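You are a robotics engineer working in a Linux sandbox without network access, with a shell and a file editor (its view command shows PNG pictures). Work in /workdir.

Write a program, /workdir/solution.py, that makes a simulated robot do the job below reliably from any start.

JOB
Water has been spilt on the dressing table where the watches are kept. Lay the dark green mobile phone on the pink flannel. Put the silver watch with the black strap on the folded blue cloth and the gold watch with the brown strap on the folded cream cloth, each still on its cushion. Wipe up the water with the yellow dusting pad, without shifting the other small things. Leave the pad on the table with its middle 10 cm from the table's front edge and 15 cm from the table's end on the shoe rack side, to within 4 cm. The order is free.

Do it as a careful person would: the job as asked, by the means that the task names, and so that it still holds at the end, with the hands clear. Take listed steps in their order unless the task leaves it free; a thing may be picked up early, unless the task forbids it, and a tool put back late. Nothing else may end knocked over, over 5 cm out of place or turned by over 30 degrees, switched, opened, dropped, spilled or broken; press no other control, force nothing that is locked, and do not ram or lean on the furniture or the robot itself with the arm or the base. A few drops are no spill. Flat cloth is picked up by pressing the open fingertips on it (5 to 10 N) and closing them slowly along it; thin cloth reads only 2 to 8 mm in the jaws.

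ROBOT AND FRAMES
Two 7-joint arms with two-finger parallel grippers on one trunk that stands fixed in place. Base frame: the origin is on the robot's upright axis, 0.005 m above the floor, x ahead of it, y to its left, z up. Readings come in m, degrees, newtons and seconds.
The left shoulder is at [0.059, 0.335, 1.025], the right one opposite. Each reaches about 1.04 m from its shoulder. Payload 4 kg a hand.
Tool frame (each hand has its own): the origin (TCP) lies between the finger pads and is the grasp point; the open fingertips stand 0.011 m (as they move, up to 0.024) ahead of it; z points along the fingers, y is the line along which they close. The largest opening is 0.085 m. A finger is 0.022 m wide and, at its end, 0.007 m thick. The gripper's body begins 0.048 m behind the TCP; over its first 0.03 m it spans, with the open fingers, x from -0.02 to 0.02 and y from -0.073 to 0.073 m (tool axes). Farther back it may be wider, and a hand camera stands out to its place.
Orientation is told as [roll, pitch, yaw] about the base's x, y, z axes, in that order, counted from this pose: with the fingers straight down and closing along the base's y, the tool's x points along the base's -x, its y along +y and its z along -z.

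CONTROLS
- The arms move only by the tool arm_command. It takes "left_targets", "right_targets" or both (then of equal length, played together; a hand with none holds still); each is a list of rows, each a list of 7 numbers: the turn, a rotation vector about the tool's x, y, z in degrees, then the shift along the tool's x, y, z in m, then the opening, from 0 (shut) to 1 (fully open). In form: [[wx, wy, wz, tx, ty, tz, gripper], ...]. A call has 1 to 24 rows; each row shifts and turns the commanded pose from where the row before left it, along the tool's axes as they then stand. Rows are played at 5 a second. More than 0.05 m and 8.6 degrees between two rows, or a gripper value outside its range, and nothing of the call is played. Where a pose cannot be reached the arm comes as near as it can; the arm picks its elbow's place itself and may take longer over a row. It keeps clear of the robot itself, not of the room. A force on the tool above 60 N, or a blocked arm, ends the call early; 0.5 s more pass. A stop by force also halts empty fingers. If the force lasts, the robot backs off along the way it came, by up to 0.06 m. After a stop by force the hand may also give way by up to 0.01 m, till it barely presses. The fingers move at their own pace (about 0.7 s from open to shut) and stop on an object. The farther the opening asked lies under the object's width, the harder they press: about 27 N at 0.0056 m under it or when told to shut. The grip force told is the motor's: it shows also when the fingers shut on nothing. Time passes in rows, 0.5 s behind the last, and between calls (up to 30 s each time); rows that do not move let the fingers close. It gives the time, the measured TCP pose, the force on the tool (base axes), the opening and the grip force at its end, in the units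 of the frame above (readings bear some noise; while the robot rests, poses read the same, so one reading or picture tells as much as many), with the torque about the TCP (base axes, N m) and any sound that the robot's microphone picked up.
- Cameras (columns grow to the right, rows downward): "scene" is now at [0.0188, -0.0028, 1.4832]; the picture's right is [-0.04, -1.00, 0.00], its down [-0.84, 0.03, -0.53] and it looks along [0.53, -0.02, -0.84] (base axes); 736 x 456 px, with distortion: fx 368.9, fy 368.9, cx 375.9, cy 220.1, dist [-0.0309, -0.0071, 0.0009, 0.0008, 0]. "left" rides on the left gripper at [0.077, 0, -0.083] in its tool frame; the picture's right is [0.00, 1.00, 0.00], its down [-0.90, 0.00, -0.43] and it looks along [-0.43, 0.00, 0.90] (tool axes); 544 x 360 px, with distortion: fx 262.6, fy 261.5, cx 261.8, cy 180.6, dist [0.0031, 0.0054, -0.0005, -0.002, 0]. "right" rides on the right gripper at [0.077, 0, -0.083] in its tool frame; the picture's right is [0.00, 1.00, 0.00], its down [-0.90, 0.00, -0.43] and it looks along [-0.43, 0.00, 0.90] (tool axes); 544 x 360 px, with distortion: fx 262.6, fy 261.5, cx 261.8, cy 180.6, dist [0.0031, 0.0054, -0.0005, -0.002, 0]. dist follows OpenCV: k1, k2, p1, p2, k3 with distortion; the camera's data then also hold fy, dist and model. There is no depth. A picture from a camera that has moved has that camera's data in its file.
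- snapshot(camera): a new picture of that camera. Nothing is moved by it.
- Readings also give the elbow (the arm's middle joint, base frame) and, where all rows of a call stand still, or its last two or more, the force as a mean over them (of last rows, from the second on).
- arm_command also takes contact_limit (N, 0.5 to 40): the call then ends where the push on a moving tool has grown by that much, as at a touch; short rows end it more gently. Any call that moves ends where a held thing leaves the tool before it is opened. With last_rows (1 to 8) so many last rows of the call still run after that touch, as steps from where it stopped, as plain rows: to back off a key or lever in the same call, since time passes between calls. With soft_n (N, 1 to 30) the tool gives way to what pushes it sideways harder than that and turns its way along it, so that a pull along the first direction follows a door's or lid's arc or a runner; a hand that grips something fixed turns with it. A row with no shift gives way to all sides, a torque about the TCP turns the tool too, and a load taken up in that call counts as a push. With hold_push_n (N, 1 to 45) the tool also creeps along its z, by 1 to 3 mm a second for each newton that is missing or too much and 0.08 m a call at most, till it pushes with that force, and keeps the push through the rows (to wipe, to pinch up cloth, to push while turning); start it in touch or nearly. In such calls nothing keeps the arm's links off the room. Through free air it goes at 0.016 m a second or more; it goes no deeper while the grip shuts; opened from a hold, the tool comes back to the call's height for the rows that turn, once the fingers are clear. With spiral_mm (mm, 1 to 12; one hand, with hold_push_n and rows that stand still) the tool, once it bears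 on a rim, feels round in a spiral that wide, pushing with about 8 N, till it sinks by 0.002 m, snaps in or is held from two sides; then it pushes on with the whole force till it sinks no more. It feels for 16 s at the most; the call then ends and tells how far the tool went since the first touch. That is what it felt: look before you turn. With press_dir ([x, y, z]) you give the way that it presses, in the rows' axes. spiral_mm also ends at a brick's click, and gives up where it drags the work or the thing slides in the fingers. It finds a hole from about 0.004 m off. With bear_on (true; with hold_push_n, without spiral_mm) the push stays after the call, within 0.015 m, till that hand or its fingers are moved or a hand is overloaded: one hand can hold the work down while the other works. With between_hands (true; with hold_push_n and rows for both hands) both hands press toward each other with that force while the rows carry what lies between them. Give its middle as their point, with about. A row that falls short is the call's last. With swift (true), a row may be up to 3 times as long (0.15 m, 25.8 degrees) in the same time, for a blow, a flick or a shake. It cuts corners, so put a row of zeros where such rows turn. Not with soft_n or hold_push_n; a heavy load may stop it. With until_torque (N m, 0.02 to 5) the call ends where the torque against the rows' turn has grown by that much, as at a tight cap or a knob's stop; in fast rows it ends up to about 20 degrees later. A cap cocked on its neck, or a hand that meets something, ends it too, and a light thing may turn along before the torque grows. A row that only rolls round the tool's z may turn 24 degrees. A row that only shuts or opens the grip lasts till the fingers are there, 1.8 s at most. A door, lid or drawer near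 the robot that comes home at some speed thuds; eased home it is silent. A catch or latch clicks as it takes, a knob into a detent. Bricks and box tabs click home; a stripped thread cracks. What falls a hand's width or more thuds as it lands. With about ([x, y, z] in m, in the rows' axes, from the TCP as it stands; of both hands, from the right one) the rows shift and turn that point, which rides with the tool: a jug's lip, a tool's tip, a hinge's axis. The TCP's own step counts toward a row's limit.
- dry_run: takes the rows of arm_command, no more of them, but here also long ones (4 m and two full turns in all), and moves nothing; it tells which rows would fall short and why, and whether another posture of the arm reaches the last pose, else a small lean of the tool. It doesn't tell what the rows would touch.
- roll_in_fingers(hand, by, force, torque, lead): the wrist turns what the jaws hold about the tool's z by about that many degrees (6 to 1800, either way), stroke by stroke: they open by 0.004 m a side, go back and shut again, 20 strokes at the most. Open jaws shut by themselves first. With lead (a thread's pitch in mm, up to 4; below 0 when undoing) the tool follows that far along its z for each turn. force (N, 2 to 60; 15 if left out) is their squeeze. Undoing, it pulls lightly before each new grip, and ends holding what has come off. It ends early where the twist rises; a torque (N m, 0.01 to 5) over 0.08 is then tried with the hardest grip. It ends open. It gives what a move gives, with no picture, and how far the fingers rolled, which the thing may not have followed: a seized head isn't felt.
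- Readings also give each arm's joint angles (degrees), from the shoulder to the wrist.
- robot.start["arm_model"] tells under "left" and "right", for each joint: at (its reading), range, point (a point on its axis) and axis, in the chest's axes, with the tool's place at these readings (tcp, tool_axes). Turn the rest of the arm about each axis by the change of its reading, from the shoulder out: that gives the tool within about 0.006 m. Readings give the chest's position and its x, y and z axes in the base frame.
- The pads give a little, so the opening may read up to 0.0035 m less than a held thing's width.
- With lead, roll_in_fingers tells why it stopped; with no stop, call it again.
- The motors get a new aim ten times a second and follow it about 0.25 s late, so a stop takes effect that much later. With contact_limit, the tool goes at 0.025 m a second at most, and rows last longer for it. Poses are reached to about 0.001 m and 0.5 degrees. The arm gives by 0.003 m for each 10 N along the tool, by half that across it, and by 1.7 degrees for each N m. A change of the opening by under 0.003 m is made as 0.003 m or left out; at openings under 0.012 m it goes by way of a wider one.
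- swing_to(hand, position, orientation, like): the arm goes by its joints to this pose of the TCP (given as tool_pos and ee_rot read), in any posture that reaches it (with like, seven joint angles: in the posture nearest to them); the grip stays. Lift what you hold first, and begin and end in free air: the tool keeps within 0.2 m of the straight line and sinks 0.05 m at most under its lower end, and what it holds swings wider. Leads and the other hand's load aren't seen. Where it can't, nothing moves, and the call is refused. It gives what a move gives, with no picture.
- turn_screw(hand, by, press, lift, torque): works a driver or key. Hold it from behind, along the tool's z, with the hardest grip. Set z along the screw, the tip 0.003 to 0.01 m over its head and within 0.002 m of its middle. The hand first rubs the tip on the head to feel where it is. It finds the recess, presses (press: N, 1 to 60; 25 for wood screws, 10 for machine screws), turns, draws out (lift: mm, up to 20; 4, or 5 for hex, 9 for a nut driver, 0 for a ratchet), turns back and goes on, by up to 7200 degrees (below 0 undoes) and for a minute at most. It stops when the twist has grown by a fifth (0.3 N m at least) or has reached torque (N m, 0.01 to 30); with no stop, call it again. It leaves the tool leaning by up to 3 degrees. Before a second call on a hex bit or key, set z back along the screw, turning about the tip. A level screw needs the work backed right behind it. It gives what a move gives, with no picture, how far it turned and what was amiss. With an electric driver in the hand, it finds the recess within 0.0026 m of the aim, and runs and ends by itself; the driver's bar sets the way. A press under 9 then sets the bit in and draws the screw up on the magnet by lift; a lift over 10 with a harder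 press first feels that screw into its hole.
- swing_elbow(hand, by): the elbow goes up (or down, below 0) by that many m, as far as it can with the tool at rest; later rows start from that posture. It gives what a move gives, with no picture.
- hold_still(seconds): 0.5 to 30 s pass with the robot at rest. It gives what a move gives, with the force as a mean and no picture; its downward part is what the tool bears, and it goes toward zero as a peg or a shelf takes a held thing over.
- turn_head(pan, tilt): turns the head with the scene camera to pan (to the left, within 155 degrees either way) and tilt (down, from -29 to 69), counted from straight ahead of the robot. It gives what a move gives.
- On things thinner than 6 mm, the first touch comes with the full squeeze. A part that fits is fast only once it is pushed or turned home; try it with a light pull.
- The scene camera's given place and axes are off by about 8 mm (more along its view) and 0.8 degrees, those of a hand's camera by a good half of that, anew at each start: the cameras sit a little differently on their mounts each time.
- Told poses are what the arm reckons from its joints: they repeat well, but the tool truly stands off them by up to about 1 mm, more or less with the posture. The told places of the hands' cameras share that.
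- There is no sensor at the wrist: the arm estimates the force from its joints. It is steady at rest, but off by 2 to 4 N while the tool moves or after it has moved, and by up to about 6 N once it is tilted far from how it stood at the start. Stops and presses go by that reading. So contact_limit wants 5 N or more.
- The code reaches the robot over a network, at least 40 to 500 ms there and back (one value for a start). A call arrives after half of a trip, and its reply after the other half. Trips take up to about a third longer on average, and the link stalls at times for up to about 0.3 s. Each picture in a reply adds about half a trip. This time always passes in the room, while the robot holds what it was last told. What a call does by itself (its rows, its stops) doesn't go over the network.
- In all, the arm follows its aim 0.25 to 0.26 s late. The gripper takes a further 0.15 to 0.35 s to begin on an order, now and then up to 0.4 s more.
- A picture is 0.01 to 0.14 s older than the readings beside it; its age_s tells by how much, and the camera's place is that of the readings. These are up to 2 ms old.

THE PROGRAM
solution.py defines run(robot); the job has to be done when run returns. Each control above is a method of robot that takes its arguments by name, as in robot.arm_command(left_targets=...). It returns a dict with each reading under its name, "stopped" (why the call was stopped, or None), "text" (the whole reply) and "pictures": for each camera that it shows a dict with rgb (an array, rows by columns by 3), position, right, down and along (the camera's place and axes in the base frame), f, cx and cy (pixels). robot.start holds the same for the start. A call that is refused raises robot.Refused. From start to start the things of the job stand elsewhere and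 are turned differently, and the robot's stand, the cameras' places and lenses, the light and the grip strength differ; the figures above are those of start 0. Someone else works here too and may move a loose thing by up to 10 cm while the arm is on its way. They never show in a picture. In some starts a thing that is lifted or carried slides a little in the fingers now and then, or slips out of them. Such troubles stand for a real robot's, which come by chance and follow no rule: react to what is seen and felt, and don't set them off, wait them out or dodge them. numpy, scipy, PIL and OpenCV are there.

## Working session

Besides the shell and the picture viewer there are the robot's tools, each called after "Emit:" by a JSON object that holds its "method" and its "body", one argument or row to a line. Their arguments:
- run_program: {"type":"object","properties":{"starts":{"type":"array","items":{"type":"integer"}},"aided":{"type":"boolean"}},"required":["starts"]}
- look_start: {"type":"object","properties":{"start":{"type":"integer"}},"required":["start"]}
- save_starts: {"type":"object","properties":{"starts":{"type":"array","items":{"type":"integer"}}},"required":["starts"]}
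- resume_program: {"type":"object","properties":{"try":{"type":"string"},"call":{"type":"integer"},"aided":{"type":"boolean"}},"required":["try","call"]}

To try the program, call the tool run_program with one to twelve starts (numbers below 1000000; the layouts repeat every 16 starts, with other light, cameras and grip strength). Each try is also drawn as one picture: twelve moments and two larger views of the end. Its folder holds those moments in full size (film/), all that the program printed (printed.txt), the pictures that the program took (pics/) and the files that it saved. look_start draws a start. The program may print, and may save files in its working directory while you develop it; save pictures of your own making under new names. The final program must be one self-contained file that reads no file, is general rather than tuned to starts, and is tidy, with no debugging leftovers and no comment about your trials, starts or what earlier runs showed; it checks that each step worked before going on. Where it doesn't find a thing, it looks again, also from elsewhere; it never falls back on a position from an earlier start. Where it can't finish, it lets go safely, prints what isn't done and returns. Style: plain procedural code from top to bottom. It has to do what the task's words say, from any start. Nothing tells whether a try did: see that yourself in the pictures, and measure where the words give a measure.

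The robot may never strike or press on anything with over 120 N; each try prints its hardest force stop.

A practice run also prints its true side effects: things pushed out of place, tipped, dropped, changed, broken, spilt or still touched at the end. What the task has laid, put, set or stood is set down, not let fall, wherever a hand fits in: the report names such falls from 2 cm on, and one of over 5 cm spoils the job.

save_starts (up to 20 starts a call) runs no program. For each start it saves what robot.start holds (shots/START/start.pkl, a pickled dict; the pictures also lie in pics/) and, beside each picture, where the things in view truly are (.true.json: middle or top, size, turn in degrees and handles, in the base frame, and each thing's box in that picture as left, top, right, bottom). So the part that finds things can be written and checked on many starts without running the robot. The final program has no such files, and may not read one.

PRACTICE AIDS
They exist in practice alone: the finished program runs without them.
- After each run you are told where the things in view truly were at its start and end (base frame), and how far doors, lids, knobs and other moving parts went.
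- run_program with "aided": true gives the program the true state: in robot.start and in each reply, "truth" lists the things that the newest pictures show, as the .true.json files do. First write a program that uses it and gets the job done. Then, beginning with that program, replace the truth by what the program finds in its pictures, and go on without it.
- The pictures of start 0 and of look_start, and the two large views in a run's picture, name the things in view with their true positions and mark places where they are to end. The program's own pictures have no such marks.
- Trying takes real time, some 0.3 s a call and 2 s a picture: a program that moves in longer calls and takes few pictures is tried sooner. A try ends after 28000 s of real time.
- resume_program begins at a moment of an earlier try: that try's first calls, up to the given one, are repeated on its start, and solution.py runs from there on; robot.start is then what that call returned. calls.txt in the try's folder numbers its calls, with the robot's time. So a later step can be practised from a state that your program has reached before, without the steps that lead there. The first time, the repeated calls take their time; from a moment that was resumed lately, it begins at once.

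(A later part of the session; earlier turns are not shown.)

```bash
cd /workdir && sed -n 1,420p solution.py
```

```text
"""Moves a phone and two watches to safety and wipes up the water on the dressing table.

A thing's place is [x, y, z of its foot, yaw]. A hand's pose is [x, y, z, roll, lean, heading]:
with all angles zero the fingers point down and the hand's camera is on the side away from the
robot; a positive lean points the fingers toward the heading and raises the camera.
Shapes are lists of boxes (x0, x1, y0, y1, z0, z1) in their owner's frame. Metres and degrees.
"""
import itertools

import cv2
import numpy as np
from scipy import ndimage, optimize
from scipy.sparse.csgraph import dijkstra
from scipy.spatial.transform import Rotation

WATCH = [(-.023, .023, -.026, .026, 0, .030), (-.017, .017, -.017, .017, .030, .039)]
CLOTH = [(-.071, .071, -.081, .081, 0, .012)]
SHAPES = {
    "jewel box": [(-.065, .065, -.095, .095, 0, .093)],
    "watch winder": [(-.085, .085, -.065, .065, 0, .043), (.073, .085, -.065, .065, 0, .125),
                     (-.037, .045, -.035, .035, .040, .112)],
    "cleaner": [(-.102, .102, -.098, .098, 0, .095)],
    "sponge": [(-.0135, .0135, -.0135, .0135, .004, .031)],
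    "pad": [(-.030, .030, -.045, .045, 0, .030)],
    "phone": [(-.034, .034, -.070, .070, 0, .009)],
    "blue cloth": CLOTH,
    "cream cloth": CLOTH,
    "flannel": [(-.084, .084, -.084, .084, 0, .006)],
    "gold watch": WATCH,
    "silver watch": WATCH,
}
# Cranks, clasps, switches, handles and bulges: kept clear of, but not matched in pictures.
FITTINGS = {
    "jewel box": [(-.120, -.065, -.077, -.040, .027, .046),
                  (-.077, -.065, -.016, .016, .070, .092)],
    "watch winder": [(-.072, -.052, -.022, .022, .040, .056)],
    "cleaner": [(-.082, -.035, -.072, .022, .090, .110)],
    "sponge": [(-.020, .020, -.021, .021, 0, .037)],
}
FIXED = ("jewel box", "watch winder", "cleaner")
WATCHES = ("gold watch", "silver watch")
MATS = {"gold watch": "cream cloth", "silver watch": "blue cloth", "phone": "flannel"}
STEPS = {"gold watch": "putting the gold watch on the cream cloth",
         "silver watch": "putting the silver watch on the blue cloth",
         "water": "wiping up the water",
         "pad": "leaving the pad at its spot",
         "phone": "laying the phone on the flannel"}
LOOSE = [name for name in SHAPES if name not in FIXED]
SQUEEZES = {"gold watch": 0.030, "silver watch": 0.030, "phone": 0.055, "pad": 0.040}
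HELD_WIDTHS = {"gold watch": (.038, .068), "silver watch": (.038, .068), "phone": (.061, .074),
               "pad": (.036, .050)}
# How far a grasp may be skewed, rolled, leaned, and shifted along and across the fingers' faces.
WATCH_GRIPS = [(-30, 30), (-20, 20), (-25, 50), (-.008, .008), (-.012, .012)]
GRIP_RANGES = {"gold watch": WATCH_GRIPS, "silver watch": WATCH_GRIPS,
               "phone": [(0, 0), (0, 0), (0, 45), (-.020, .020), (-.002, .002)],
               "pad": [(-10, 10), (0, 0), (0, 35), (-.008, .008), (-.002, .002)]}
FARTHEST_SHIFT = 0.15             # a single view is searched this far round a thing's last place
FORBIDDEN = 100                   # the cost of what cannot be done
PAD_SPOT = (0.10, 0.15)           # from the table's front edge and from its shoe rack end
WORK_DEPTH, WORK_LENGTH = 0.465, 1.25
SILL = (0.335, 0.37, 0.255)       # beyond this depth, length and height juts the window sill
TABLE_SEARCH = (0.5, -0.55, 0.76, 0.0)    # the middle of the search for the table's front corner

OPEN = 0.085
FINGERS_DOWN = np.diag([-1.0, 1.0, -1.0])
CAMERA_ON_HAND = np.array([0.077, 0.0, -0.083])
CAMERA_LEAN = 25.5                # at this lean the hand's camera looks straight down
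SHOULDERS = {"left": np.array([0.059, 0.335, 1.025]), "right": np.array([0.059, -0.335, 1.025])}
OTHER_HAND = {"left": "right", "right": "left"}
PARKED = {"left": np.array([0.45, 0.48, 1.08, 0, 25, 0]),
          "right": np.array([0.45, -0.48, 1.08, 0, 25, 0])}
PARKED_JOINTS = [-40, 10, -20, 100, 5, 50, 0]
# Standpoints of the hands' cameras over the table: hand, depth, length.
SURVEY = (("left", .28, .83), ("left", .09, .96), ("left", .09, .60), ("left", .28, .58),
          ("right", .28, .27), ("right", .09, .30))
SEARCH = (("left", .05, .50), ("left", .32, .50), ("left", .32, .75), ("left", .05, .80),
          ("left", .10, 1.15), ("right", .08, .80), ("right", .05, .50), ("right", .25, .20))
WRIST_TO_TCP, WRIST_REACH = 0.3095, 0.722
SAFE_HEIGHT = 0.16                # a TCP this far over the table clears all that stands on it


# ---------------------------------------------------------------- geometry

def unit(angle):
    return np.stack([np.cos(np.radians(angle)), np.sin(np.radians(angle))], -1)


def bearing(vector):
    return np.degrees(np.arctan2(vector[..., 1], vector[..., 0]))


def wrapped(angle, period=360):
    return (angle + period / 2) % period - period / 2


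def apart(place, other):
    return np.linalg.norm(place[..., :2] - other[:2], axis=-1)


def tool_axes(pose):
    turn = Rotation.from_euler("xyz", pose[..., 3:] + [0, 0, 180], degrees=True)
    return turn.as_matrix() @ FINGERS_DOWN


def upright_axes(yaw):
    return Rotation.from_rotvec(np.multiply.outer(yaw, [0, 0, 1.0]), degrees=True).as_matrix()


def raised(pose, height):
    return pose + [0, 0, height, 0, 0, 0]


def from_table(job, depth, length):
    """Base x, y of the point that far from the table's front edge and from its shoe rack end."""
    table = job["table"]
    return table[:2] + np.stack([depth, length], -1) @ upright_axes(table[3])[:2, :2].T


def to_table(job, points):
    table = job["table"]
    return (points[..., :2] - table[:2]) @ upright_axes(table[3])[:2, :2]


def on_table(job, points, margin=0.0):
    local = to_table(job, points)
    return ((local > margin) & (local < [WORK_DEPTH, WORK_LENGTH])).all(-1)


def height_of(name):
    return max(box[5] for box in SHAPES[name])


def tip_reach(width):
    """How far the fingertips stand ahead of the TCP at this opening."""
    return np.sqrt(0.057 ** 2 - (width / 2 - 0.0062) ** 2) - 0.033


def gripper_shape(width):
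    tip, inner = tip_reach(width), width / 2
    finger = [(-.011, .011, inner, inner + .008, tip - .008, tip),
              (-.011, .011, inner, inner + .014, tip - .038, tip - .008),
              (-.020, .020, inner, inner + .015, tip - .062, tip - .037),
              (-.015, .015, inner, inner + .032, tip - .062, tip - .041)]
    palm = [(-.021, .021, -.044, .044, -.095, -.047)]
    return finger + [(x0, x1, -y1, -y0, z0, z1) for x0, x1, y0, y1, z0, z1 in finger] + palm


def hand_shape(width):
    links = 0.0635 + 0.1 * width
    return gripper_shape(width) + [
        (-.015, .015, -links, links, -.095, -.048), (-.038, .038, -.036, .036, -.360, -.090),
        (-.056, .000, -.019, .019, -.120, -.078), (.030, .101, -.016, .016, -.125, -.080),
        (.000, .085, -.046, .046, -.170, -.140)]


def gaps(shape, origins, axes, obstacles):
    """For each pose of a shape, its least distance to the obstacles, a list of (box, place)."""
    own = np.reshape(shape, (-1, 3, 2))
    boxes = np.reshape([box for box, _ in obstacles], (-1, 3, 2))
    places = np.array([place for _, place in obstacles])
    theirs = upright_axes(places[:, 3]).transpose(0, 2, 1)
    centres = places[:, :3] + np.einsum("mi,mij->mj", boxes.mean(2), theirs)
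    mine, theirs = np.broadcast_arrays(axes.transpose(0, 2, 1)[:, None], theirs[None])
    crossed = np.cross(mine[:, :, :, None], theirs[:, :, None]).reshape(*mine.shape[:2], 9, 3)
    normals = np.concatenate([mine, theirs, crossed + 1e-9], 2)
    normals /= np.linalg.norm(normals, axis=3, keepdims=True)
    in_mine, in_theirs = normals @ mine.swapaxes(2, 3), normals @ theirs.swapaxes(2, 3)
    space = abs(normals @ (origins[:, None] - centres)[..., None] + in_mine @ own.mean(2).T)
    space -= abs(in_mine) @ np.ptp(own, axis=2).T / 2
    space -= abs(in_theirs) @ np.ptp(boxes, axis=2)[..., None] / 2
    return space.max(2).min((1, 2))


def obstacles_but(job, *names):
    """The boxes of all known things but these, and the table's back strip with its bottles."""
    found = [((WORK_DEPTH + 0.005, 0.7, -0.3, 2.2, 0, 0.6), job["table"])]
    for name, place in job["places"].items():
        if name not in names:
            found += [(box, place) for box in SHAPES[name] + FITTINGS.get(name, [])]
    return found


def depth_inside(job, name, point):
    """How far inside a thing's footprint a point lies; below zero outside it."""
    place, box = job["places"][name], SHAPES[name][0]
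    local = (point[:2] - place[:2]) @ upright_axes(place[3])[:2, :2]
    return min(box[1] - abs(local[0]), box[3] - abs(local[1]))


def mats_under(job, point):
    return [mat for mat in MATS.values()
            if mat in job["places"] and depth_inside(job, mat, point) > 0]


def level_at(job, point):
    return job["table"][2] + max(map(height_of, mats_under(job, point)), default=0.0)


# ---------------------------------------------------------------- pictures

def project(view, points):
    offset = points - view["position"]
    depth = np.maximum(offset @ view["along"], 0.01)
    x = np.clip(offset @ view["right"] / depth, -1.4, 1.4)
    y = np.clip(offset @ view["down"] / depth, -1.4, 1.4)
    k1, k2, p1, p2, k3 = view["dist"]
    r2 = x * x + y * y
    scale = 1 + r2 * (k1 + r2 * (k2 + r2 * k3))
    column = view["f"] * (x * scale + 2 * p1 * x * y + p2 * (r2 + 2 * x * x)) + view["cx"]
    row = view["fy"] * (y * scale + 2 * p2 * x * y + p1 * (r2 + 2 * y * y)) + view["cy"]
    return np.stack([column, row], -1)


def sample(image, pixels):
    return ndimage.map_coordinates(image, [pixels[..., 1], pixels[..., 0]], np.float32, order=1)


def outline(view, shape, origin, axes, grow=0.0):
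    """The part of the picture that a shape covers, from 0 to 1."""
    mask = np.zeros(view["rgb"].shape[:2], np.uint8)
    for box in np.reshape(shape, (-1, 3, 2)) + [-grow, grow]:
        corners = project(view, np.array(list(itertools.product(*box))) @ axes.T + origin)
        hull = cv2.convexHull(np.round(corners * 16).astype(np.int32))
        cv2.fillConvexPoly(mask, hull, 255, cv2.LINE_AA, 4)
    return mask.astype(np.float32) / 255


def uncovered(job, view, names, grow=0.003, level=0.0):
    """Where in the picture neither the gripper nor these things hide what lies at this level."""
    mask = view["clear"].copy()
    for name, place in job["places"].items():
        if name in names:
            shape = [(*box[:4], max(box[4], level), box[5])
                     for box in SHAPES[name] + FITTINGS.get(name, []) if box[5] > level]
            mask *= 1 - outline(view, shape, place[:3], upright_axes(place[3]), grow)
    return mask


def level_grid(centre, half_sizes, z, cell, yaw=0.0):
    along, across = (np.arange(-half, half, cell) for half in half_sizes)
    local = np.stack(np.meshgrid(along, across, [0.0], indexing="ij"), -1)[:, :, 0]
    return local @ upright_axes(yaw).T + [centre[0], centre[1], z]


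def table_grid(job, height, cell):
    middle = from_table(job, WORK_DEPTH / 2, WORK_LENGTH / 2)
    half_sizes = (WORK_DEPTH / 2 + 0.07, WORK_LENGTH / 2 + 0.04)
    return level_grid(middle, half_sizes, job["table"][2] + height, cell, job["table"][3])


def ramp(values, low, high):
    return np.clip((values - low) / (high - low), 0, 1)


def add_colours(job, view):
    """Adds redness, blueness and brightness, each against the bare table's, and the glare."""
    rgb = cv2.GaussianBlur(view["rgb"].astype(np.float32), (0, 0), 0.8) + 4
    red, blue = np.log(rgb[..., 0] / rgb[..., 1]), np.log(rgb[..., 2] / rgb[..., 1])
    grid = table_grid(job, 0, 0.006)
    pixels = project(view, grid[on_table(job, grid)])
    pixels = pixels[sample(view["clear"], pixels) > 0.9]
    reds, blues, lights = (sample(image, pixels) for image in (red, blue, rgb.max(2)))
    plain = (abs(reds) < 0.17) & (abs(blues) < 0.17)
    level = np.percentile(lights[plain], 60) if plain.any() else rgb.mean()
    plain &= (lights > 0.8 * level) & (lights < 250)
    if view["camera"] not in job["whites"] and plain.any():
        job["whites"][view["camera"]] = np.median(reds[plain]), np.median(blues[plain])
    white = job["whites"].get(view["camera"], (0, 0))
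    view.update(red=red - white[0], blue=blue - white[1], light=rgb.max(2) / level,
                glare=ramp(rgb, 247, 253))


def likeness(job, view, name):
    """How much each pixel has the colour of the named thing, from 0 to 1; a half if unknown."""
    red, blue, light, glare = view["red"], view["blue"], view["light"], view["glare"]
    if name == "cream cloth":
        # The light's tint moves redness and blueness opposite ways; the cloth lowers their sum.
        red = red + glare[..., 0] * (0.03 - red)
        yellow = -cv2.GaussianBlur(blue + 1.15 * red, (0, 0), 1.2)
        cream = np.min([ramp(yellow, .012, .034), ramp(red, -.12, -.08), ramp(blue, -.3, -.2),
                        ramp(light, .7, .85), 1 - glare[..., 2]], 0)
        return np.maximum(cream, 0.55 * glare.max(2))
    if name == "phone":
        size = int(0.085 * view["f"] / (view["position"][2] - job["table"][2]))
        around = ndimage.grey_closing(np.maximum(light, 0.6 * (1 - view["clear"])), size)
        signs = [(light / around, .62, .42), (light, .6, .5), (red, .25, .17), (blue, .35, .25)]
    else:
        signs = {
            "jewel box": [(red, -.2, -.35), (blue, .22, .15)],
            "watch winder": [(red, .16, .26), (blue, -.08, -.16), (light, .8, .6)],
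            "cleaner": [(blue, .05, .11), (blue, .43, .35), (blue + .45 * red, 0, .04)],
            "sponge": [(red, .15, .27), (blue, -.05, -.13), (blue + red, -.1, 0), (light, .5, .65)],
            "pad": [(blue, -.3, -.5), (red, .22, .15)],
            "blue cloth": [(blue, .32, .42)],
            "flannel": [(red + blue, .04, .1), (red, .06, .12), (blue, -.18, -.12)],
        }[name]
    only_red_clipped = glare[..., 0] - glare[..., 1]
    return np.maximum(np.min([ramp(*sign) for sign in signs], 0), only_red_clipped / 2)


def polish(loss, guess, steps):
    simplex = np.vstack([np.zeros(len(steps)), np.eye(len(steps))])
    options = {"initial_simplex": simplex, "xatol": 0.03, "fatol": np.inf, "maxfev": 250}
    fit = optimize.minimize(lambda move: loss(guess + move * steps), simplex[0],
                            method="Nelder-Mead", options=options)
    return guess + fit.x * steps


def camera_offset(view):
    """Where a hand's camera truly sits, from the edges of its own finger pads; and how sure."""
    tip, axes = tip_reach(view["width"]), tool_axes(view["pose"])
    points, ahead = [], []
    for side in (1, -1):
        face, back = side * view["width"] / 2, side * (view["width"] / 2 + 0.0013)
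        for start, end in np.array([[(.011, back, tip - .030), (.011, back, tip - .003)],
                                    [(.007, face, tip), (-.007, face, tip)],
                                    [(-.011, face, tip - .004), (-.011, face, tip - .025)]]):
            points += list(np.linspace(start, end, 6))
            ahead += list(np.linspace(start, end, 6) + side * 0.01 * (end - start))
    points, ahead = np.array([points, ahead]) @ axes.T + view["pose"][:3]
    outward = unit(bearing(project(view, ahead) - project(view, points)) + 90)
    grey = cv2.GaussianBlur(np.sqrt(view["rgb"].max(2).astype(np.float32)), (0, 0), 0.8)

    def contrast(offset, reach):
        pixels = project(view, points - (offset @ axes.T)[..., None, :])
        step = sample(grey, pixels + reach * outward) - sample(grey, pixels - reach * outward)
        return np.tanh(step / 4).mean(-1)

    offsets = np.mgrid[-.02:.02:.0012, -.015:.015:.001, -.022:.022:.0014].reshape(3, -1).T
    scores = contrast(offsets, 2)
    best = polish(lambda offset: -contrast(offset, 1), offsets[scores.argmax()], np.full(3, 0.0005))
    return best, scores.max()


def find_table(job, views, reach, turn):
    """Refits the table's front edge and shoe rack end, within this reach and turn."""
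    table = job["table"]
    shifts = np.arange(-reach, reach, 0.001)

    def edge(start, along, inward, length):
        line = start + np.linspace(0.02, length, 80)[:, None] * along
        points = line + shifts[:, None, None] * inward
        total = np.zeros(len(shifts))
        for view in views:
            inside, outside = (project(view, np.insert(points + side * inward, 2, table[2], -1))
                               for side in (0.004, -0.004))
            ratio = (sample(view["light"], inside) + .1) / (sample(view["light"], outside) + .1)
            seen = sample(view["clear"], inside) * sample(view["clear"], outside)
            total += (np.tanh(2 * np.log(ratio)) * seen).sum(1)
        total = ndimage.gaussian_filter1d(total, 2)
        return total.max(), start + shifts[total.argmax()] * inward

    middle = from_table(job, 0.0, 0.55)
    yaws = table[3] + np.linspace(-turn, turn, 41)
    fronts = [edge(middle - 0.55 * unit(yaw + 90), unit(yaw + 90), unit(yaw), 1.1) for yaw in yaws]
    best = np.argmax([strength for strength, _ in fronts])
    strength, corner = edge(fronts[best][1], unit(yaws[best]), unit(yaws[best] + 90), 0.35)
    if min(strength, fronts[best][0]) < 8:
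        return False
    job["table"] = np.array([*corner, table[2], yaws[best]])
    return True


def plausible(job, views, name, points):
    """Whether a sighting at these points can be the named thing."""
    if len(views) > 1 or name not in job["places"]:
        return on_table(job, points)
    return on_table(job, points) & (apart(points, job["places"][name]) < FARTHEST_SHIFT)


def find_thing(job, views, name, least_seen):
    """The place where the thing's outline best covers its colour in these views, or None."""
    taller = [other for other in job["places"] if other != name and
              (height_of(other) > height_of(name) or MATS.get(other) == name)]
    if name == "phone":
        taller = [other for other in taller if other not in MATS.values()]
    seen = [uncovered(job, view, [] if name in FIXED else taller) for view in views]
    evidence = [(2 * likeness(job, view, name) - 1) * mask for view, mask in zip(views, seen)]
    telling = [abs(image) for image in evidence]

    cell, box = 0.004, SHAPES[name][0]
    grid = table_grid(job, 0.8 * box[5], cell)
    plan = sum(sample(e, project(view, grid)) for e, view in zip(evidence, views))
    patch = np.mgrid[-40:41, -40:41].transpose(1, 2, 0) * cell
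    yaws = [0] if name in FITTINGS else range(-90, 90, 10)
    scores = []
    for yaw in yaws:
        inside = (abs(patch @ unit(yaw)) < box[1]) & (abs(patch @ unit(yaw + 90)) < box[3])
        scores.append(cv2.filter2D(plan, -1, inside / inside.sum(), borderType=cv2.BORDER_CONSTANT))
    scores = np.where(plausible(job, views, name, grid), scores, -np.inf)
    turn, row, column = np.unravel_index(scores.argmax(), scores.shape)
    guess = np.array([*grid[row, column, :2], job["table"][3] + yaws[turn]])
    foot = job["table"][2] if name in MATS.values() else level_at(job, guess)

    def covered(spot, images):
        axes = upright_axes(spot[2])
        return sum(np.vdot(outline(view, SHAPES[name], [spot[0], spot[1], foot], axes), image)
                   for view, image in zip(views, images))

    for step in (0.008, 0.002):
        steps = np.array([step, step, 0 if len(yaws) == 1 else 700 * step])
        guess = polish(lambda spot: -covered(spot, evidence), guess, steps)
    top = level_grid(guess, (box[1], box[3]), foot + box[5], cell, guess[2])
    visible = np.max([sample(s, project(view, top)) for s, view in zip(telling, views)], 0).mean()
    match = covered(guess, evidence) / (covered(guess, telling) + 1)
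    least_match = -0.2 if name in FIXED else 0.1 if name == "phone" else 0.35
    if visible < least_seen or match < least_match or not plausible(job, views, name, guess):
        return None
    if name in MATS.values() and name in job["places"]:
        gain = covered(guess, evidence) - covered(job["places"][name][[0, 1, 3]], evidence)
        if gain < 0.15 * covered(guess, seen):
            return job["places"][name]
    return np.array([guess[0], guess[1], foot, guess[2]])


def dial_scores(job, view, grid, cell):
    """How much each point of a level grid looks like the middle of a white dial with dark hands."""
    pixels = project(view, grid)
    shade = np.log(view["rgb"][..., 2] + np.float32(8))
    shade = sample(cv2.GaussianBlur(shade, (0, 0), 0.6), pixels)
```

```bash
cd /workdir && sed -n 420,820p solution.py
```

```text
    shade = sample(cv2.GaussianBlur(shade, (0, 0), 0.6), pixels)
    seen = sample(uncovered(job, view, FIXED, -0.004, height_of("gold watch")), pixels)

    def ring(image, radius):
        size = image.shape[::-1]
        return np.array([cv2.warpAffine(image, np.array([[1, 0, dx], [0, 1, dy]]), size)
                         for dx, dy in unit(np.arange(0, 360, 20)) * radius / cell])

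    face = ring(shade, 0.0125)
    white = np.median(face, 0)
    rim = np.minimum(ring(shade, 0.0168), ring(shade, 0.0185))
    score = np.tanh((face - rim) / 0.25).mean(0) - 3 * abs(face - white).mean(0)
    score -= 1.5 * abs(np.median(ring(shade, 0.007), 0) - white)
    score -= 0.5 * ramp(white - ndimage.minimum_filter(shade, 3), 0.15, 0.03)
    return ndimage.gaussian_filter(np.where(ring(seen, 0.015).mean(0) > 0.85, score, -1), 0.7)


def read_watch(job, view, spot):
    """The watch whose dial is near this spot: its score, how golden it is, and its place."""
    foot = level_at(job, spot)
    top, eye = foot + height_of("gold watch"), view["position"]
    spot = eye + (spot - eye) * (top - eye[2]) / (spot[2] - eye[2])
    grid = level_grid(spot, (0.028, 0.028), top, 0.0005)
    scores = dial_scores(job, view, grid, 0.0005)
    middle = grid[scores > scores.max() - 0.05].mean(0)
    angles = np.arange(0, 360, 2)

    def circle(radius, drop):
        return project(view, middle + np.insert(radius * unit(angles), 2, -drop, -1))

    band = np.array([circle(0.0225, 0.013), circle(0.024, 0.017), circle(0.025, 0.021)])
    shade = np.log(sample(view["rgb"][..., 1], band) + 8).mean(0)
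    shade = ndimage.gaussian_filter1d(shade, 4, mode="wrap")
    strap = (np.roll(shade, 13) + np.roll(shade, -13)) / 2 - shade
    facing = unit(angles) @ (eye - middle)[:2] / (eye[2] - top)
    strap *= ramp(facing, -0.35, -0.1) * ndimage.minimum_filter1d(
        sample(view["clear"], band[1]), 35, mode="wrap")
    along = angles[(strap[:90] + strap[90:]).argmax()]
    end = max(along // 2, along // 2 + 90, key=lambda index: strap[index])
    golden = sum(np.median(sample(tint, part)) - np.median(sample(tint, circle(0.009, 0)))
                 for tint, part in ((view["red"], band[:, end]),
                                    ((view["red"] - view["blue"]) / 2, circle(0.0165, 0.001))))
    return scores.max(), golden, np.array([middle[0], middle[1], foot, along - 90.0])


def find_watches(job, views):
    """The places of the watches that these views show, by name."""
    sightings = []
    for view, foot in itertools.product(views, (-0.002, height_of("blue cloth") - 0.002)):
        grid = table_grid(job, foot + height_of("gold watch"), 0.0015)
        scores = dial_scores(job, view, grid, 0.0015)
        peaks = (scores == ndimage.maximum_filter(scores, 21)) & (scores > 0.17)
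        for spot in grid[peaks & on_table(job, grid, -0.01)]:
            score, golden, place = read_watch(job, view, spot)
            slant = np.linalg.norm((view["position"] - spot)[:2]) / (view["position"] - spot)[2]
            name = "gold watch" if golden > 0.165 else "silver watch"
            if score > 0.42 and plausible(job, views, name, place):
                sightings.append((score - 0.5 * slant, name, place))
    found = {}
    for _, name, place in sorted(sightings, key=lambda sighting: -sighting[0]):
        if all(apart(place, other) > 0.03 for other in found.values()):
            found.setdefault(name, place)
    return found


def rim_step(shade, bare, patch):
    """By how much the shade steps up at a patch's rim, beyond any drift, on most of its sides."""
    away = (cv2.distanceTransform(np.uint8(~patch), cv2.DIST_L2, 3)
            - cv2.distanceTransform(np.uint8(patch), cv2.DIST_L2, 3))
    middle, bands = np.argwhere(patch).mean(0), []
    for near, far in ((-3.5, -1.5), (1.5, 3.5), (5, 7)):
        band = (away > near) & (away < far)
        sectors = (bearing(np.argwhere(band) - middle) // 30 % 12).astype(int)
        counts = np.bincount(sectors, minlength=12)
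        bands.append(np.bincount(sectors, np.where(bare, shade, np.nan)[band], 12)
                     / np.where(counts, counts, np.nan))
    return np.percentile(np.nan_to_num(bands[1] - bands[0] - 2 * abs(bands[2] - bands[1])), 25)


def find_water(job, views):
    """The points of the plainest puddle, a grey patch with a sharp rim on the bare top, or None."""
    cell = 0.0015
    grid, puddles = table_grid(job, 0, cell), []
    for view in views:
        pixels = project(view, grid)
        bare = sample(uncovered(job, view, SHAPES, 0.008), pixels) > 0.9
        bare &= on_table(job, grid, 0.008)
        shade = cv2.GaussianBlur(np.log(view["rgb"][..., 0] + np.float32(4)), (0, 0), 1.0)
        shade, tint = sample(shade, pixels), sample(view["blue"] - view["red"], pixels)
        around = ndimage.grey_closing(ndimage.gaussian_filter(shade, 2) * bare, int(0.09 / cell))
        for least in (0.035, 0.055, 0.08, 0.11, 0.15):
            labels, _ = ndimage.label(ndimage.binary_opening(bare & (around - shade > least)))
            for label in np.flatnonzero(np.bincount(labels.ravel())[1:] > 45) + 1:
                patch = ndimage.binary_fill_holes(labels == label)
                step = rim_step(shade, bare, patch)
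                plain = shade[patch].std() < 0.06 and abs(tint[patch].mean()) < 0.17
                if plain and 0.025 < step < 0.2:
                    puddles.append((step * patch.sum() ** 0.5, grid[patch]))
    return max(puddles, key=lambda puddle: puddle[0])[1] if puddles else None


# ---------------------------------------------------------------- planning

def too_far(job, hand, poses):
    """By how much these poses lie beyond the arm's reach or come too near the window sill."""
    axes = tool_axes(poses)
    wrists = poses[..., :3] - WRIST_TO_TCP * axes[..., 2]
    stretch = np.linalg.norm(wrists - SHOULDERS[hand], axis=-1)
    edges = np.array([point for box in hand_shape(OPEN)[-6:] for point in itertools.product(
        box[:2], box[2:4], np.linspace(box[4], box[5], int((box[5] - box[4]) / 0.015) + 2))])
    points = poses[..., None, :3] + edges @ axes.swapaxes(-1, -2)
    local = (points - job["table"][:3]) @ upright_axes(job["table"][3])
    return np.maximum(1.2 * (stretch - WRIST_REACH), ((local - SILL) * [1, 3, 3]).min(-1).max(-1))


def drawn_back(job, hand, poses):
    """The poses, each shifted toward the table's front by as much as it lies too far."""
    way = np.array([*unit(job["table"][3]), 0, 0, 0, 0])
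    return poses - np.maximum(0, too_far(job, hand, poses))[..., None] * way


def posed(point, angles, ahead):
    """The poses that have this point on the tool's axis, that far ahead of the TCP."""
    poses = np.concatenate([np.zeros_like(angles), angles], -1).astype(float)
    poses[..., :3] = point - np.asarray(ahead)[..., None] * tool_axes(poses)[..., 2]
    return poses


def goal_of(job, name):
    return from_table(job, *PAD_SPOT) if name == "pad" else job["places"][MATS[name]][:2]


def hand_gaps(poses, width, obstacles):
    return gaps(hand_shape(width), poses[:, :3], tool_axes(poses), obstacles)


def crowding(gap):
    """The cost of coming this near to other things."""
    return 12 * np.maximum(0, 1 - gap / 0.02) ** 2 + FORBIDDEN * (gap < 0.003)


def overreach(job, hand, poses, lift=0.04, slack=0.0):
    """The cost of poses that twist the wrist too far, or from which the arm could not lift."""
    excess = np.maximum(1000 * too_far(job, hand, raised(poses, lift)), abs(poses[..., 5]) - 138)
    excess -= 1000 * slack
    return np.where(excess > 0, FORBIDDEN + excess, 0)


def over_water(job, name, places):
    """Whether a thing that must stay dry would be in or over the puddle at these places."""
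    if job["puddle"] is None or name == "pad":
        return np.zeros(len(places), bool)
    local = (job["puddle"][::10] - places[:, None, :3]) @ upright_axes(places[:, 3])
    return (abs(local[..., :2]) - 0.012 < SHAPES[name][0][1:4:2]).all(2).any(1)


def plan_release(job, name, grasp, spot):
    """The cheapest pose in which the held thing stands with its middle on this spot, or None."""
    hand, headings = grasp["hand"], np.arange(-135.0, 136, 5)
    places = np.tile([spot[0], spot[1], level_at(job, spot), 0], (len(headings), 1))
    places[:, 3] = headings + grasp["twist"]
    poses = holding_poses(grasp, places)
    outward = bearing(spot[:2] - SHOULDERS[hand][:2])
    cost = crowding(carry_gaps(job, name, grasp, places, mats_under(job, spot)))
    cost += abs(headings - grasp["pose"][5]) / 200 + ((headings - outward) / 150) ** 2
    if name == "phone" and "flannel" in mats_under(job, spot):
        cost += abs(wrapped(places[:, 3] - job["places"]["flannel"][3], 90)) / 10
    if name == "pad":
        cost += abs(wrapped(places[:, 3] - job["table"][3], 180)) / 20
    cost += overreach(job, hand, poses)
    return places[cost.argmin()] if cost.min() < FORBIDDEN else None


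def make_grasp(hand, pose, opening, place):
    return {"hand": hand, "pose": pose, "opening": opening, "twist": place[3] - pose[5],
            "offset": (pose[:3] - place[:3]) @ upright_axes(place[3])}


def holding_poses(grasp, places):
    """The hand's poses when the thing that it holds is at these places."""
    poses = np.zeros(places.shape[:-1] + (6,)) + grasp["pose"]
    poses[..., :3] = places[..., :3] + upright_axes(places[..., 3]) @ grasp["offset"]
    poses[..., 5] = places[..., 3] - grasp["twist"]
    return poses


def carry_gaps(job, name, grasp, places, ignored=()):
    obstacles = obstacles_but(job, name, *ignored)
    return np.minimum(hand_gaps(holding_poses(grasp, places), grasp["opening"], obstacles),
                      gaps(SHAPES[name], places[:, :3], upright_axes(places[:, 3]), obstacles))


def weigh_grasps(job, hand, name, side, choices):
    """The poses, openings and costs of grasps on this side, for choices as in GRIP_RANGES."""
    place, box = job["places"][name], SHAPES[name][0]
    skew, roll, lean, along, across = choices
    width, breadth = (2 * box[3], 2 * box[1]) if side % 2 else (2 * box[1], 2 * box[3])
    closing = wrapped(place[3] + 90 * side - 90) + 90 + skew
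    heading = closing - 90 + roll * np.sin(np.radians(lean))
    openings = np.minimum(OPEN, width + 0.018 + 2 * abs(across)
                          + np.radians(abs(skew)) * breadth / 2 + np.radians(abs(roll)) * 0.02)
    depth = 0.0 if name == "phone" else 0.009
    height = 0.001 + 0.011 * np.sin(np.radians(abs(lean))) if name == "phone" else 0.019
    points = np.zeros((len(lean), 3)) + place[:3]
    points[:, :2] += along[:, None] * unit(closing - 90) + across[:, None] * unit(closing)
    points[:, 2] += height
    poses = posed(points, np.stack([roll, lean, heading], -1), tip_reach(width) - depth)
    at_goal = poses + [*goal_of(job, name) - place[:2], 0, 0, 0, 0]
    at_goal[:, 5] = bearing(goal_of(job, name) - SHOULDERS[hand][:2])
    obstacles = obstacles_but(job, name, *mats_under(job, place))
    stages = poses, raised(poses, 0.03), drawn_back(job, hand, raised(poses, 0.075))
    gap = np.min([hand_gaps(stage, np.median(openings), obstacles) for stage in stages], 0)
    costs = ((skew / 12) ** 2 + (roll / 8) ** 2 + (lean / 35) ** 2 + (heading / 130) ** 2
             + (along / GRIP_RANGES[name][3][1]) ** 2 * 4 + (across / 0.006) ** 2 + 0.5 * (side % 2)
             + crowding(gap) + overreach(job, hand, poses) + overreach(job, hand, at_goal, 0.09))
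    return poses, openings, costs


def plan_grasps(job, hand, name):
    """The best grasp on each side that this hand reaches without touching anything, best first."""
    place, grasps = job["places"][name], []
    for side in (0, 1, 2, 3) if name in WATCHES else (0, 2):
        fit = optimize.differential_evolution(
            lambda choices: weigh_grasps(job, hand, name, side, choices)[2], GRIP_RANGES[name],
            maxiter=25, popsize=12, seed=0, polish=False, vectorized=True, updating="deferred")
        (pose,), (opening,), (cost,) = weigh_grasps(job, hand, name, side, fit.x[:, None])
        if cost < FORBIDDEN:
            grasps.append(dict(make_grasp(hand, pose, opening, place), cost=cost))
    return sorted(grasps, key=lambda grasp: grasp["cost"])


def plan_route(job, name, grasp, start, goal):
    """Places to carry the thing through: round the other things, low and over the table."""
    rng = np.random.default_rng(0)
    count, floor = 500, job["table"][2]
    low, high = np.minimum(start, goal), np.maximum(start, goal)
    nodes = rng.uniform(low - [.10, .06, 0, 15], high + [.10, .06, 0, 15], (count, 4))
    lengthwise = job["table"][3] + 180 * np.round((low[3] + high[3] - 2 * job["table"][3]) / 360)
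    nodes[0::5, 3], nodes[1::5, 3], nodes[2::5, 3] = start[3], goal[3], lengthwise
    nodes[:, 2] = floor + rng.choice([0.024, 0.024, 0.024, 0.044, 0.06], count)
    above = [[end[0], end[1], floor + lift, end[3]] for end in (start, goal)
             for lift in (0.03, 0.044, 0.06, 0.14)]
    nodes = np.vstack([above, nodes])
    leeway = max(0, 0.005 - carry_gaps(job, name, grasp, start[None])[0])

    def strain(places):
        cost = 1 + crowding(carry_gaps(job, name, grasp, places) + leeway)
        cost += 60 * abs(places[:, 2] - floor - 0.027) + 5 * ~on_table(job, places, 0.04)
        cost += 2 * over_water(job, name, places)
        cost += overreach(job, grasp["hand"], holding_poses(grasp, places), 0, 0.01)
        return np.where(cost < FORBIDDEN, cost, np.inf)

    nodes = np.vstack([start, goal, nodes[strain(nodes) < 10][:180]])
    lengths = np.linalg.norm((nodes[:, None] - nodes) * [1, 1, 1, 0.0012], axis=2)
    costs = np.minimum(strain(nodes), 10)
    weights, checked = lengths * (costs[:, None] + costs) / 2 + 0.02, set()
    while True:
        distances, before = dijkstra(weights, indices=0, return_predecessors=True)
        if distances[1] == np.inf:
            return None
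        path = [1]
        while path[0] != 0:
            path.insert(0, before[path[0]])
        fresh = set(zip(path, path[1:])) - checked
        if not fresh:
            return nodes[path]
        for a, b in fresh:
            steps = np.linspace(nodes[a], nodes[b], int(lengths[a, b] / 0.012) + 2)
            weights[a, b] = weights[b, a] = lengths[a, b] * strain(steps).mean() + 0.02
            checked |= {(a, b), (b, a)}


def phone_grasp_cost(job, place):
    """What the best plain grasp of the phone would cost if it lay at this place."""
    moved = dict(job, places=dict(job["places"], phone=place))
    leans = np.outer([0, 0, 1, 0, 0], [10, 20, 30])
    return min(weigh_grasps(moved, "right", "phone", side, leans)[2].min() for side in (0, 2))


def plan_slide(job):
    """Two fingertips on the phone, and a place to slide it to with room to take it; or None."""
    start = job["places"]["phone"]
    ends = start + np.random.default_rng(0).normal(0, [0.045, 0.06, 0, 6], (300, 4))
    costs = np.linalg.norm((ends - start) * [10, 10, 0, 0.08], axis=1)
    costs += FORBIDDEN * over_water(job, "phone", ends)
    costs += crowding(gaps(SHAPES["phone"], ends[:, :3], upright_axes(ends[:, 3]),
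                           obstacles_but(job, "phone"))) + FORBIDDEN * ~on_table(job, ends, 0.07)
    for i in np.flatnonzero(costs < FORBIDDEN):
        lagging = start + 0.6 * (ends[i] - start)
        costs[i] += phone_grasp_cost(job, ends[i]) + min(phone_grasp_cost(job, lagging), 8) / 2
    touches = []
    for hand, turn, lean, across, along in itertools.product(
            SHOULDERS, (0, 180), (0, 12, 24, 36, 48), (0, -0.014, 0.014), (0, -0.016, 0.016)):
        point = [across, along, height_of("phone") + 0.011 * np.sin(np.radians(lean))]
        pose = posed(start[:3] + upright_axes(start[3]) @ point,
                     np.array([0, lean, wrapped(start[3] + turn)]), tip_reach(0.05))
        touches.append(dict(make_grasp(hand, pose, 0.05, start),
                            cost=lean / 6 + 60 * np.hypot(across, along)))

    def strain(touch, places):
        poses = holding_poses(touch, places)
        return touch["cost"] + max(crowding(carry_gaps(job, "phone", touch, places) + 0.002)
                                   + overreach(job, touch["hand"], poses)
                                   + FORBIDDEN * over_water(job, "phone", places))

    touches.sort(key=lambda touch: strain(touch, start[None]))
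    plans = [(costs[i] + strain(touch, np.linspace(start, ends[i], 8)), touch, ends[i])
             for touch in touches[:8] for i in np.argsort(costs)[:20]]
    cost, touch, end = min(plans, key=lambda plan: plan[0])
    return (touch, end) if cost < FORBIDDEN else None


def plan_stroke(job, grasp, puddle):
    """The pad's places at the two ends of a clear stroke across the puddle, or None."""
    plans, grasp = [], dict(grasp, opening=SQUEEZES["pad"])
    for heading in range(-135, 136, 10):
        yaw = heading + grasp["twist"]
        local = puddle @ upright_axes(yaw)
        line = np.tile((local.min(0) + local.max(0)) / 2, (9, 1))
        line[:, 0] = np.linspace(local[:, 0].min() - 0.025, local[:, 0].max() + 0.025, 9)
        places = np.insert(line @ upright_axes(yaw).T, 3, yaw, 1)
        costs = (crowding(carry_gaps(job, "pad", grasp, places) - 0.004)
                 + overreach(job, grasp["hand"], holding_poses(grasp, places))
                 + 5 * ~on_table(job, places, 0.03))
        ends = sorted(places[[0, -1]], key=lambda place: to_table(job, place)[0])
        plans.append((costs.max() + abs(heading - grasp["pose"][5]) / 100, ends))
    cost, ends = min(plans, key=lambda plan: plan[0])
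    return ends if cost < FORBIDDEN else None


# ---------------------------------------------------------------- moving and looking

def pose_of(job, hand):
    roll, lean, yaw = job["reading"][hand + "_ee_rot"]
    return np.array([*job["reading"][hand + "_tool_pos"], roll, lean, wrapped(yaw - 180)])


def width_of(job, hand):
    return job["reading"][hand + "_gripper_width"]


def rows_through(job, hand, poses, step):
    """The rows that lead the hand through these poses, within its reach and clear of the sill."""
    way = [pose_of(job, hand)]
    for start, end in zip([*way, *poses], poses):
        length = max(np.linalg.norm((end - start)[:3]), abs(end - start)[3:].sum() / 240)
        way += list(drawn_back(job, hand, np.linspace(start, end, int(length / step) + 2)[1:]))
    rows = []
    for start, end in zip(way, way[1:]):
        parts = np.linspace(start, end, int(np.linalg.norm((end - start)[:3]) / (1.4 * step)) + 2)
        axes = tool_axes(parts)
        for before, after, shift in zip(axes, axes[1:], np.diff(parts[:, :3], axis=0)):
            turn = Rotation.from_matrix(before.T @ after).as_rotvec(degrees=True)
            rows.append([*turn, *shift @ before, job["openings"][hand] / OPEN])
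    return np.array(rows).tolist()


def play(robot, job, hand, rows, **options):
    """Plays the rows; False if something stopped them."""
    for first in range(0, len(rows), 24):
        job["reading"] = robot.arm_command(**{hand + "_targets": rows[first:first + 24]}, **options)
        reason = job["reading"]["stopped"]
        if reason:
            job["knocks"] += "blocked" in reason or "passed its limit" in reason
            return False
    return True


def move(robot, job, hand, poses, step=0.033, **options):
    """Leads the hand through these poses; False if it was stopped or fell short."""
    if not play(robot, job, hand, rows_through(job, hand, poses, step), **options):
        return False
    miss = abs(pose_of(job, hand) - drawn_back(job, hand, poses[-1]))
    return miss[:3].max() < 0.01 and miss[3:].max() < 3


def feel_to(robot, job, hand, pose, step=0.002):
    """Goes slowly to this pose; False if the hand met something on the way."""
    return move(robot, job, hand, [pose], step, contact_limit=6)


def set_fingers(robot, job, hand, opening):
    job["openings"][hand] = opening
    play(robot, job, hand, [[0, 0, 0, 0, 0, 0, float(opening / OPEN)]] * 3)


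def in_reach(robot, job, hand, poses):
    make_way(robot, job, hand)
    rows = rows_through(job, hand, poses, 0.2)[:24]
    reply = robot.dry_run(**{hand + "_targets": rows})
    return hand + " hand would fall short" not in reply


def overhead(job, pose):
    return raised(pose, max(0, job["table"][2] + SAFE_HEIGHT - pose[2]))


def rise(robot, job, hand):
    return move(robot, job, hand, [overhead(job, pose_of(job, hand))], 0.02)
```

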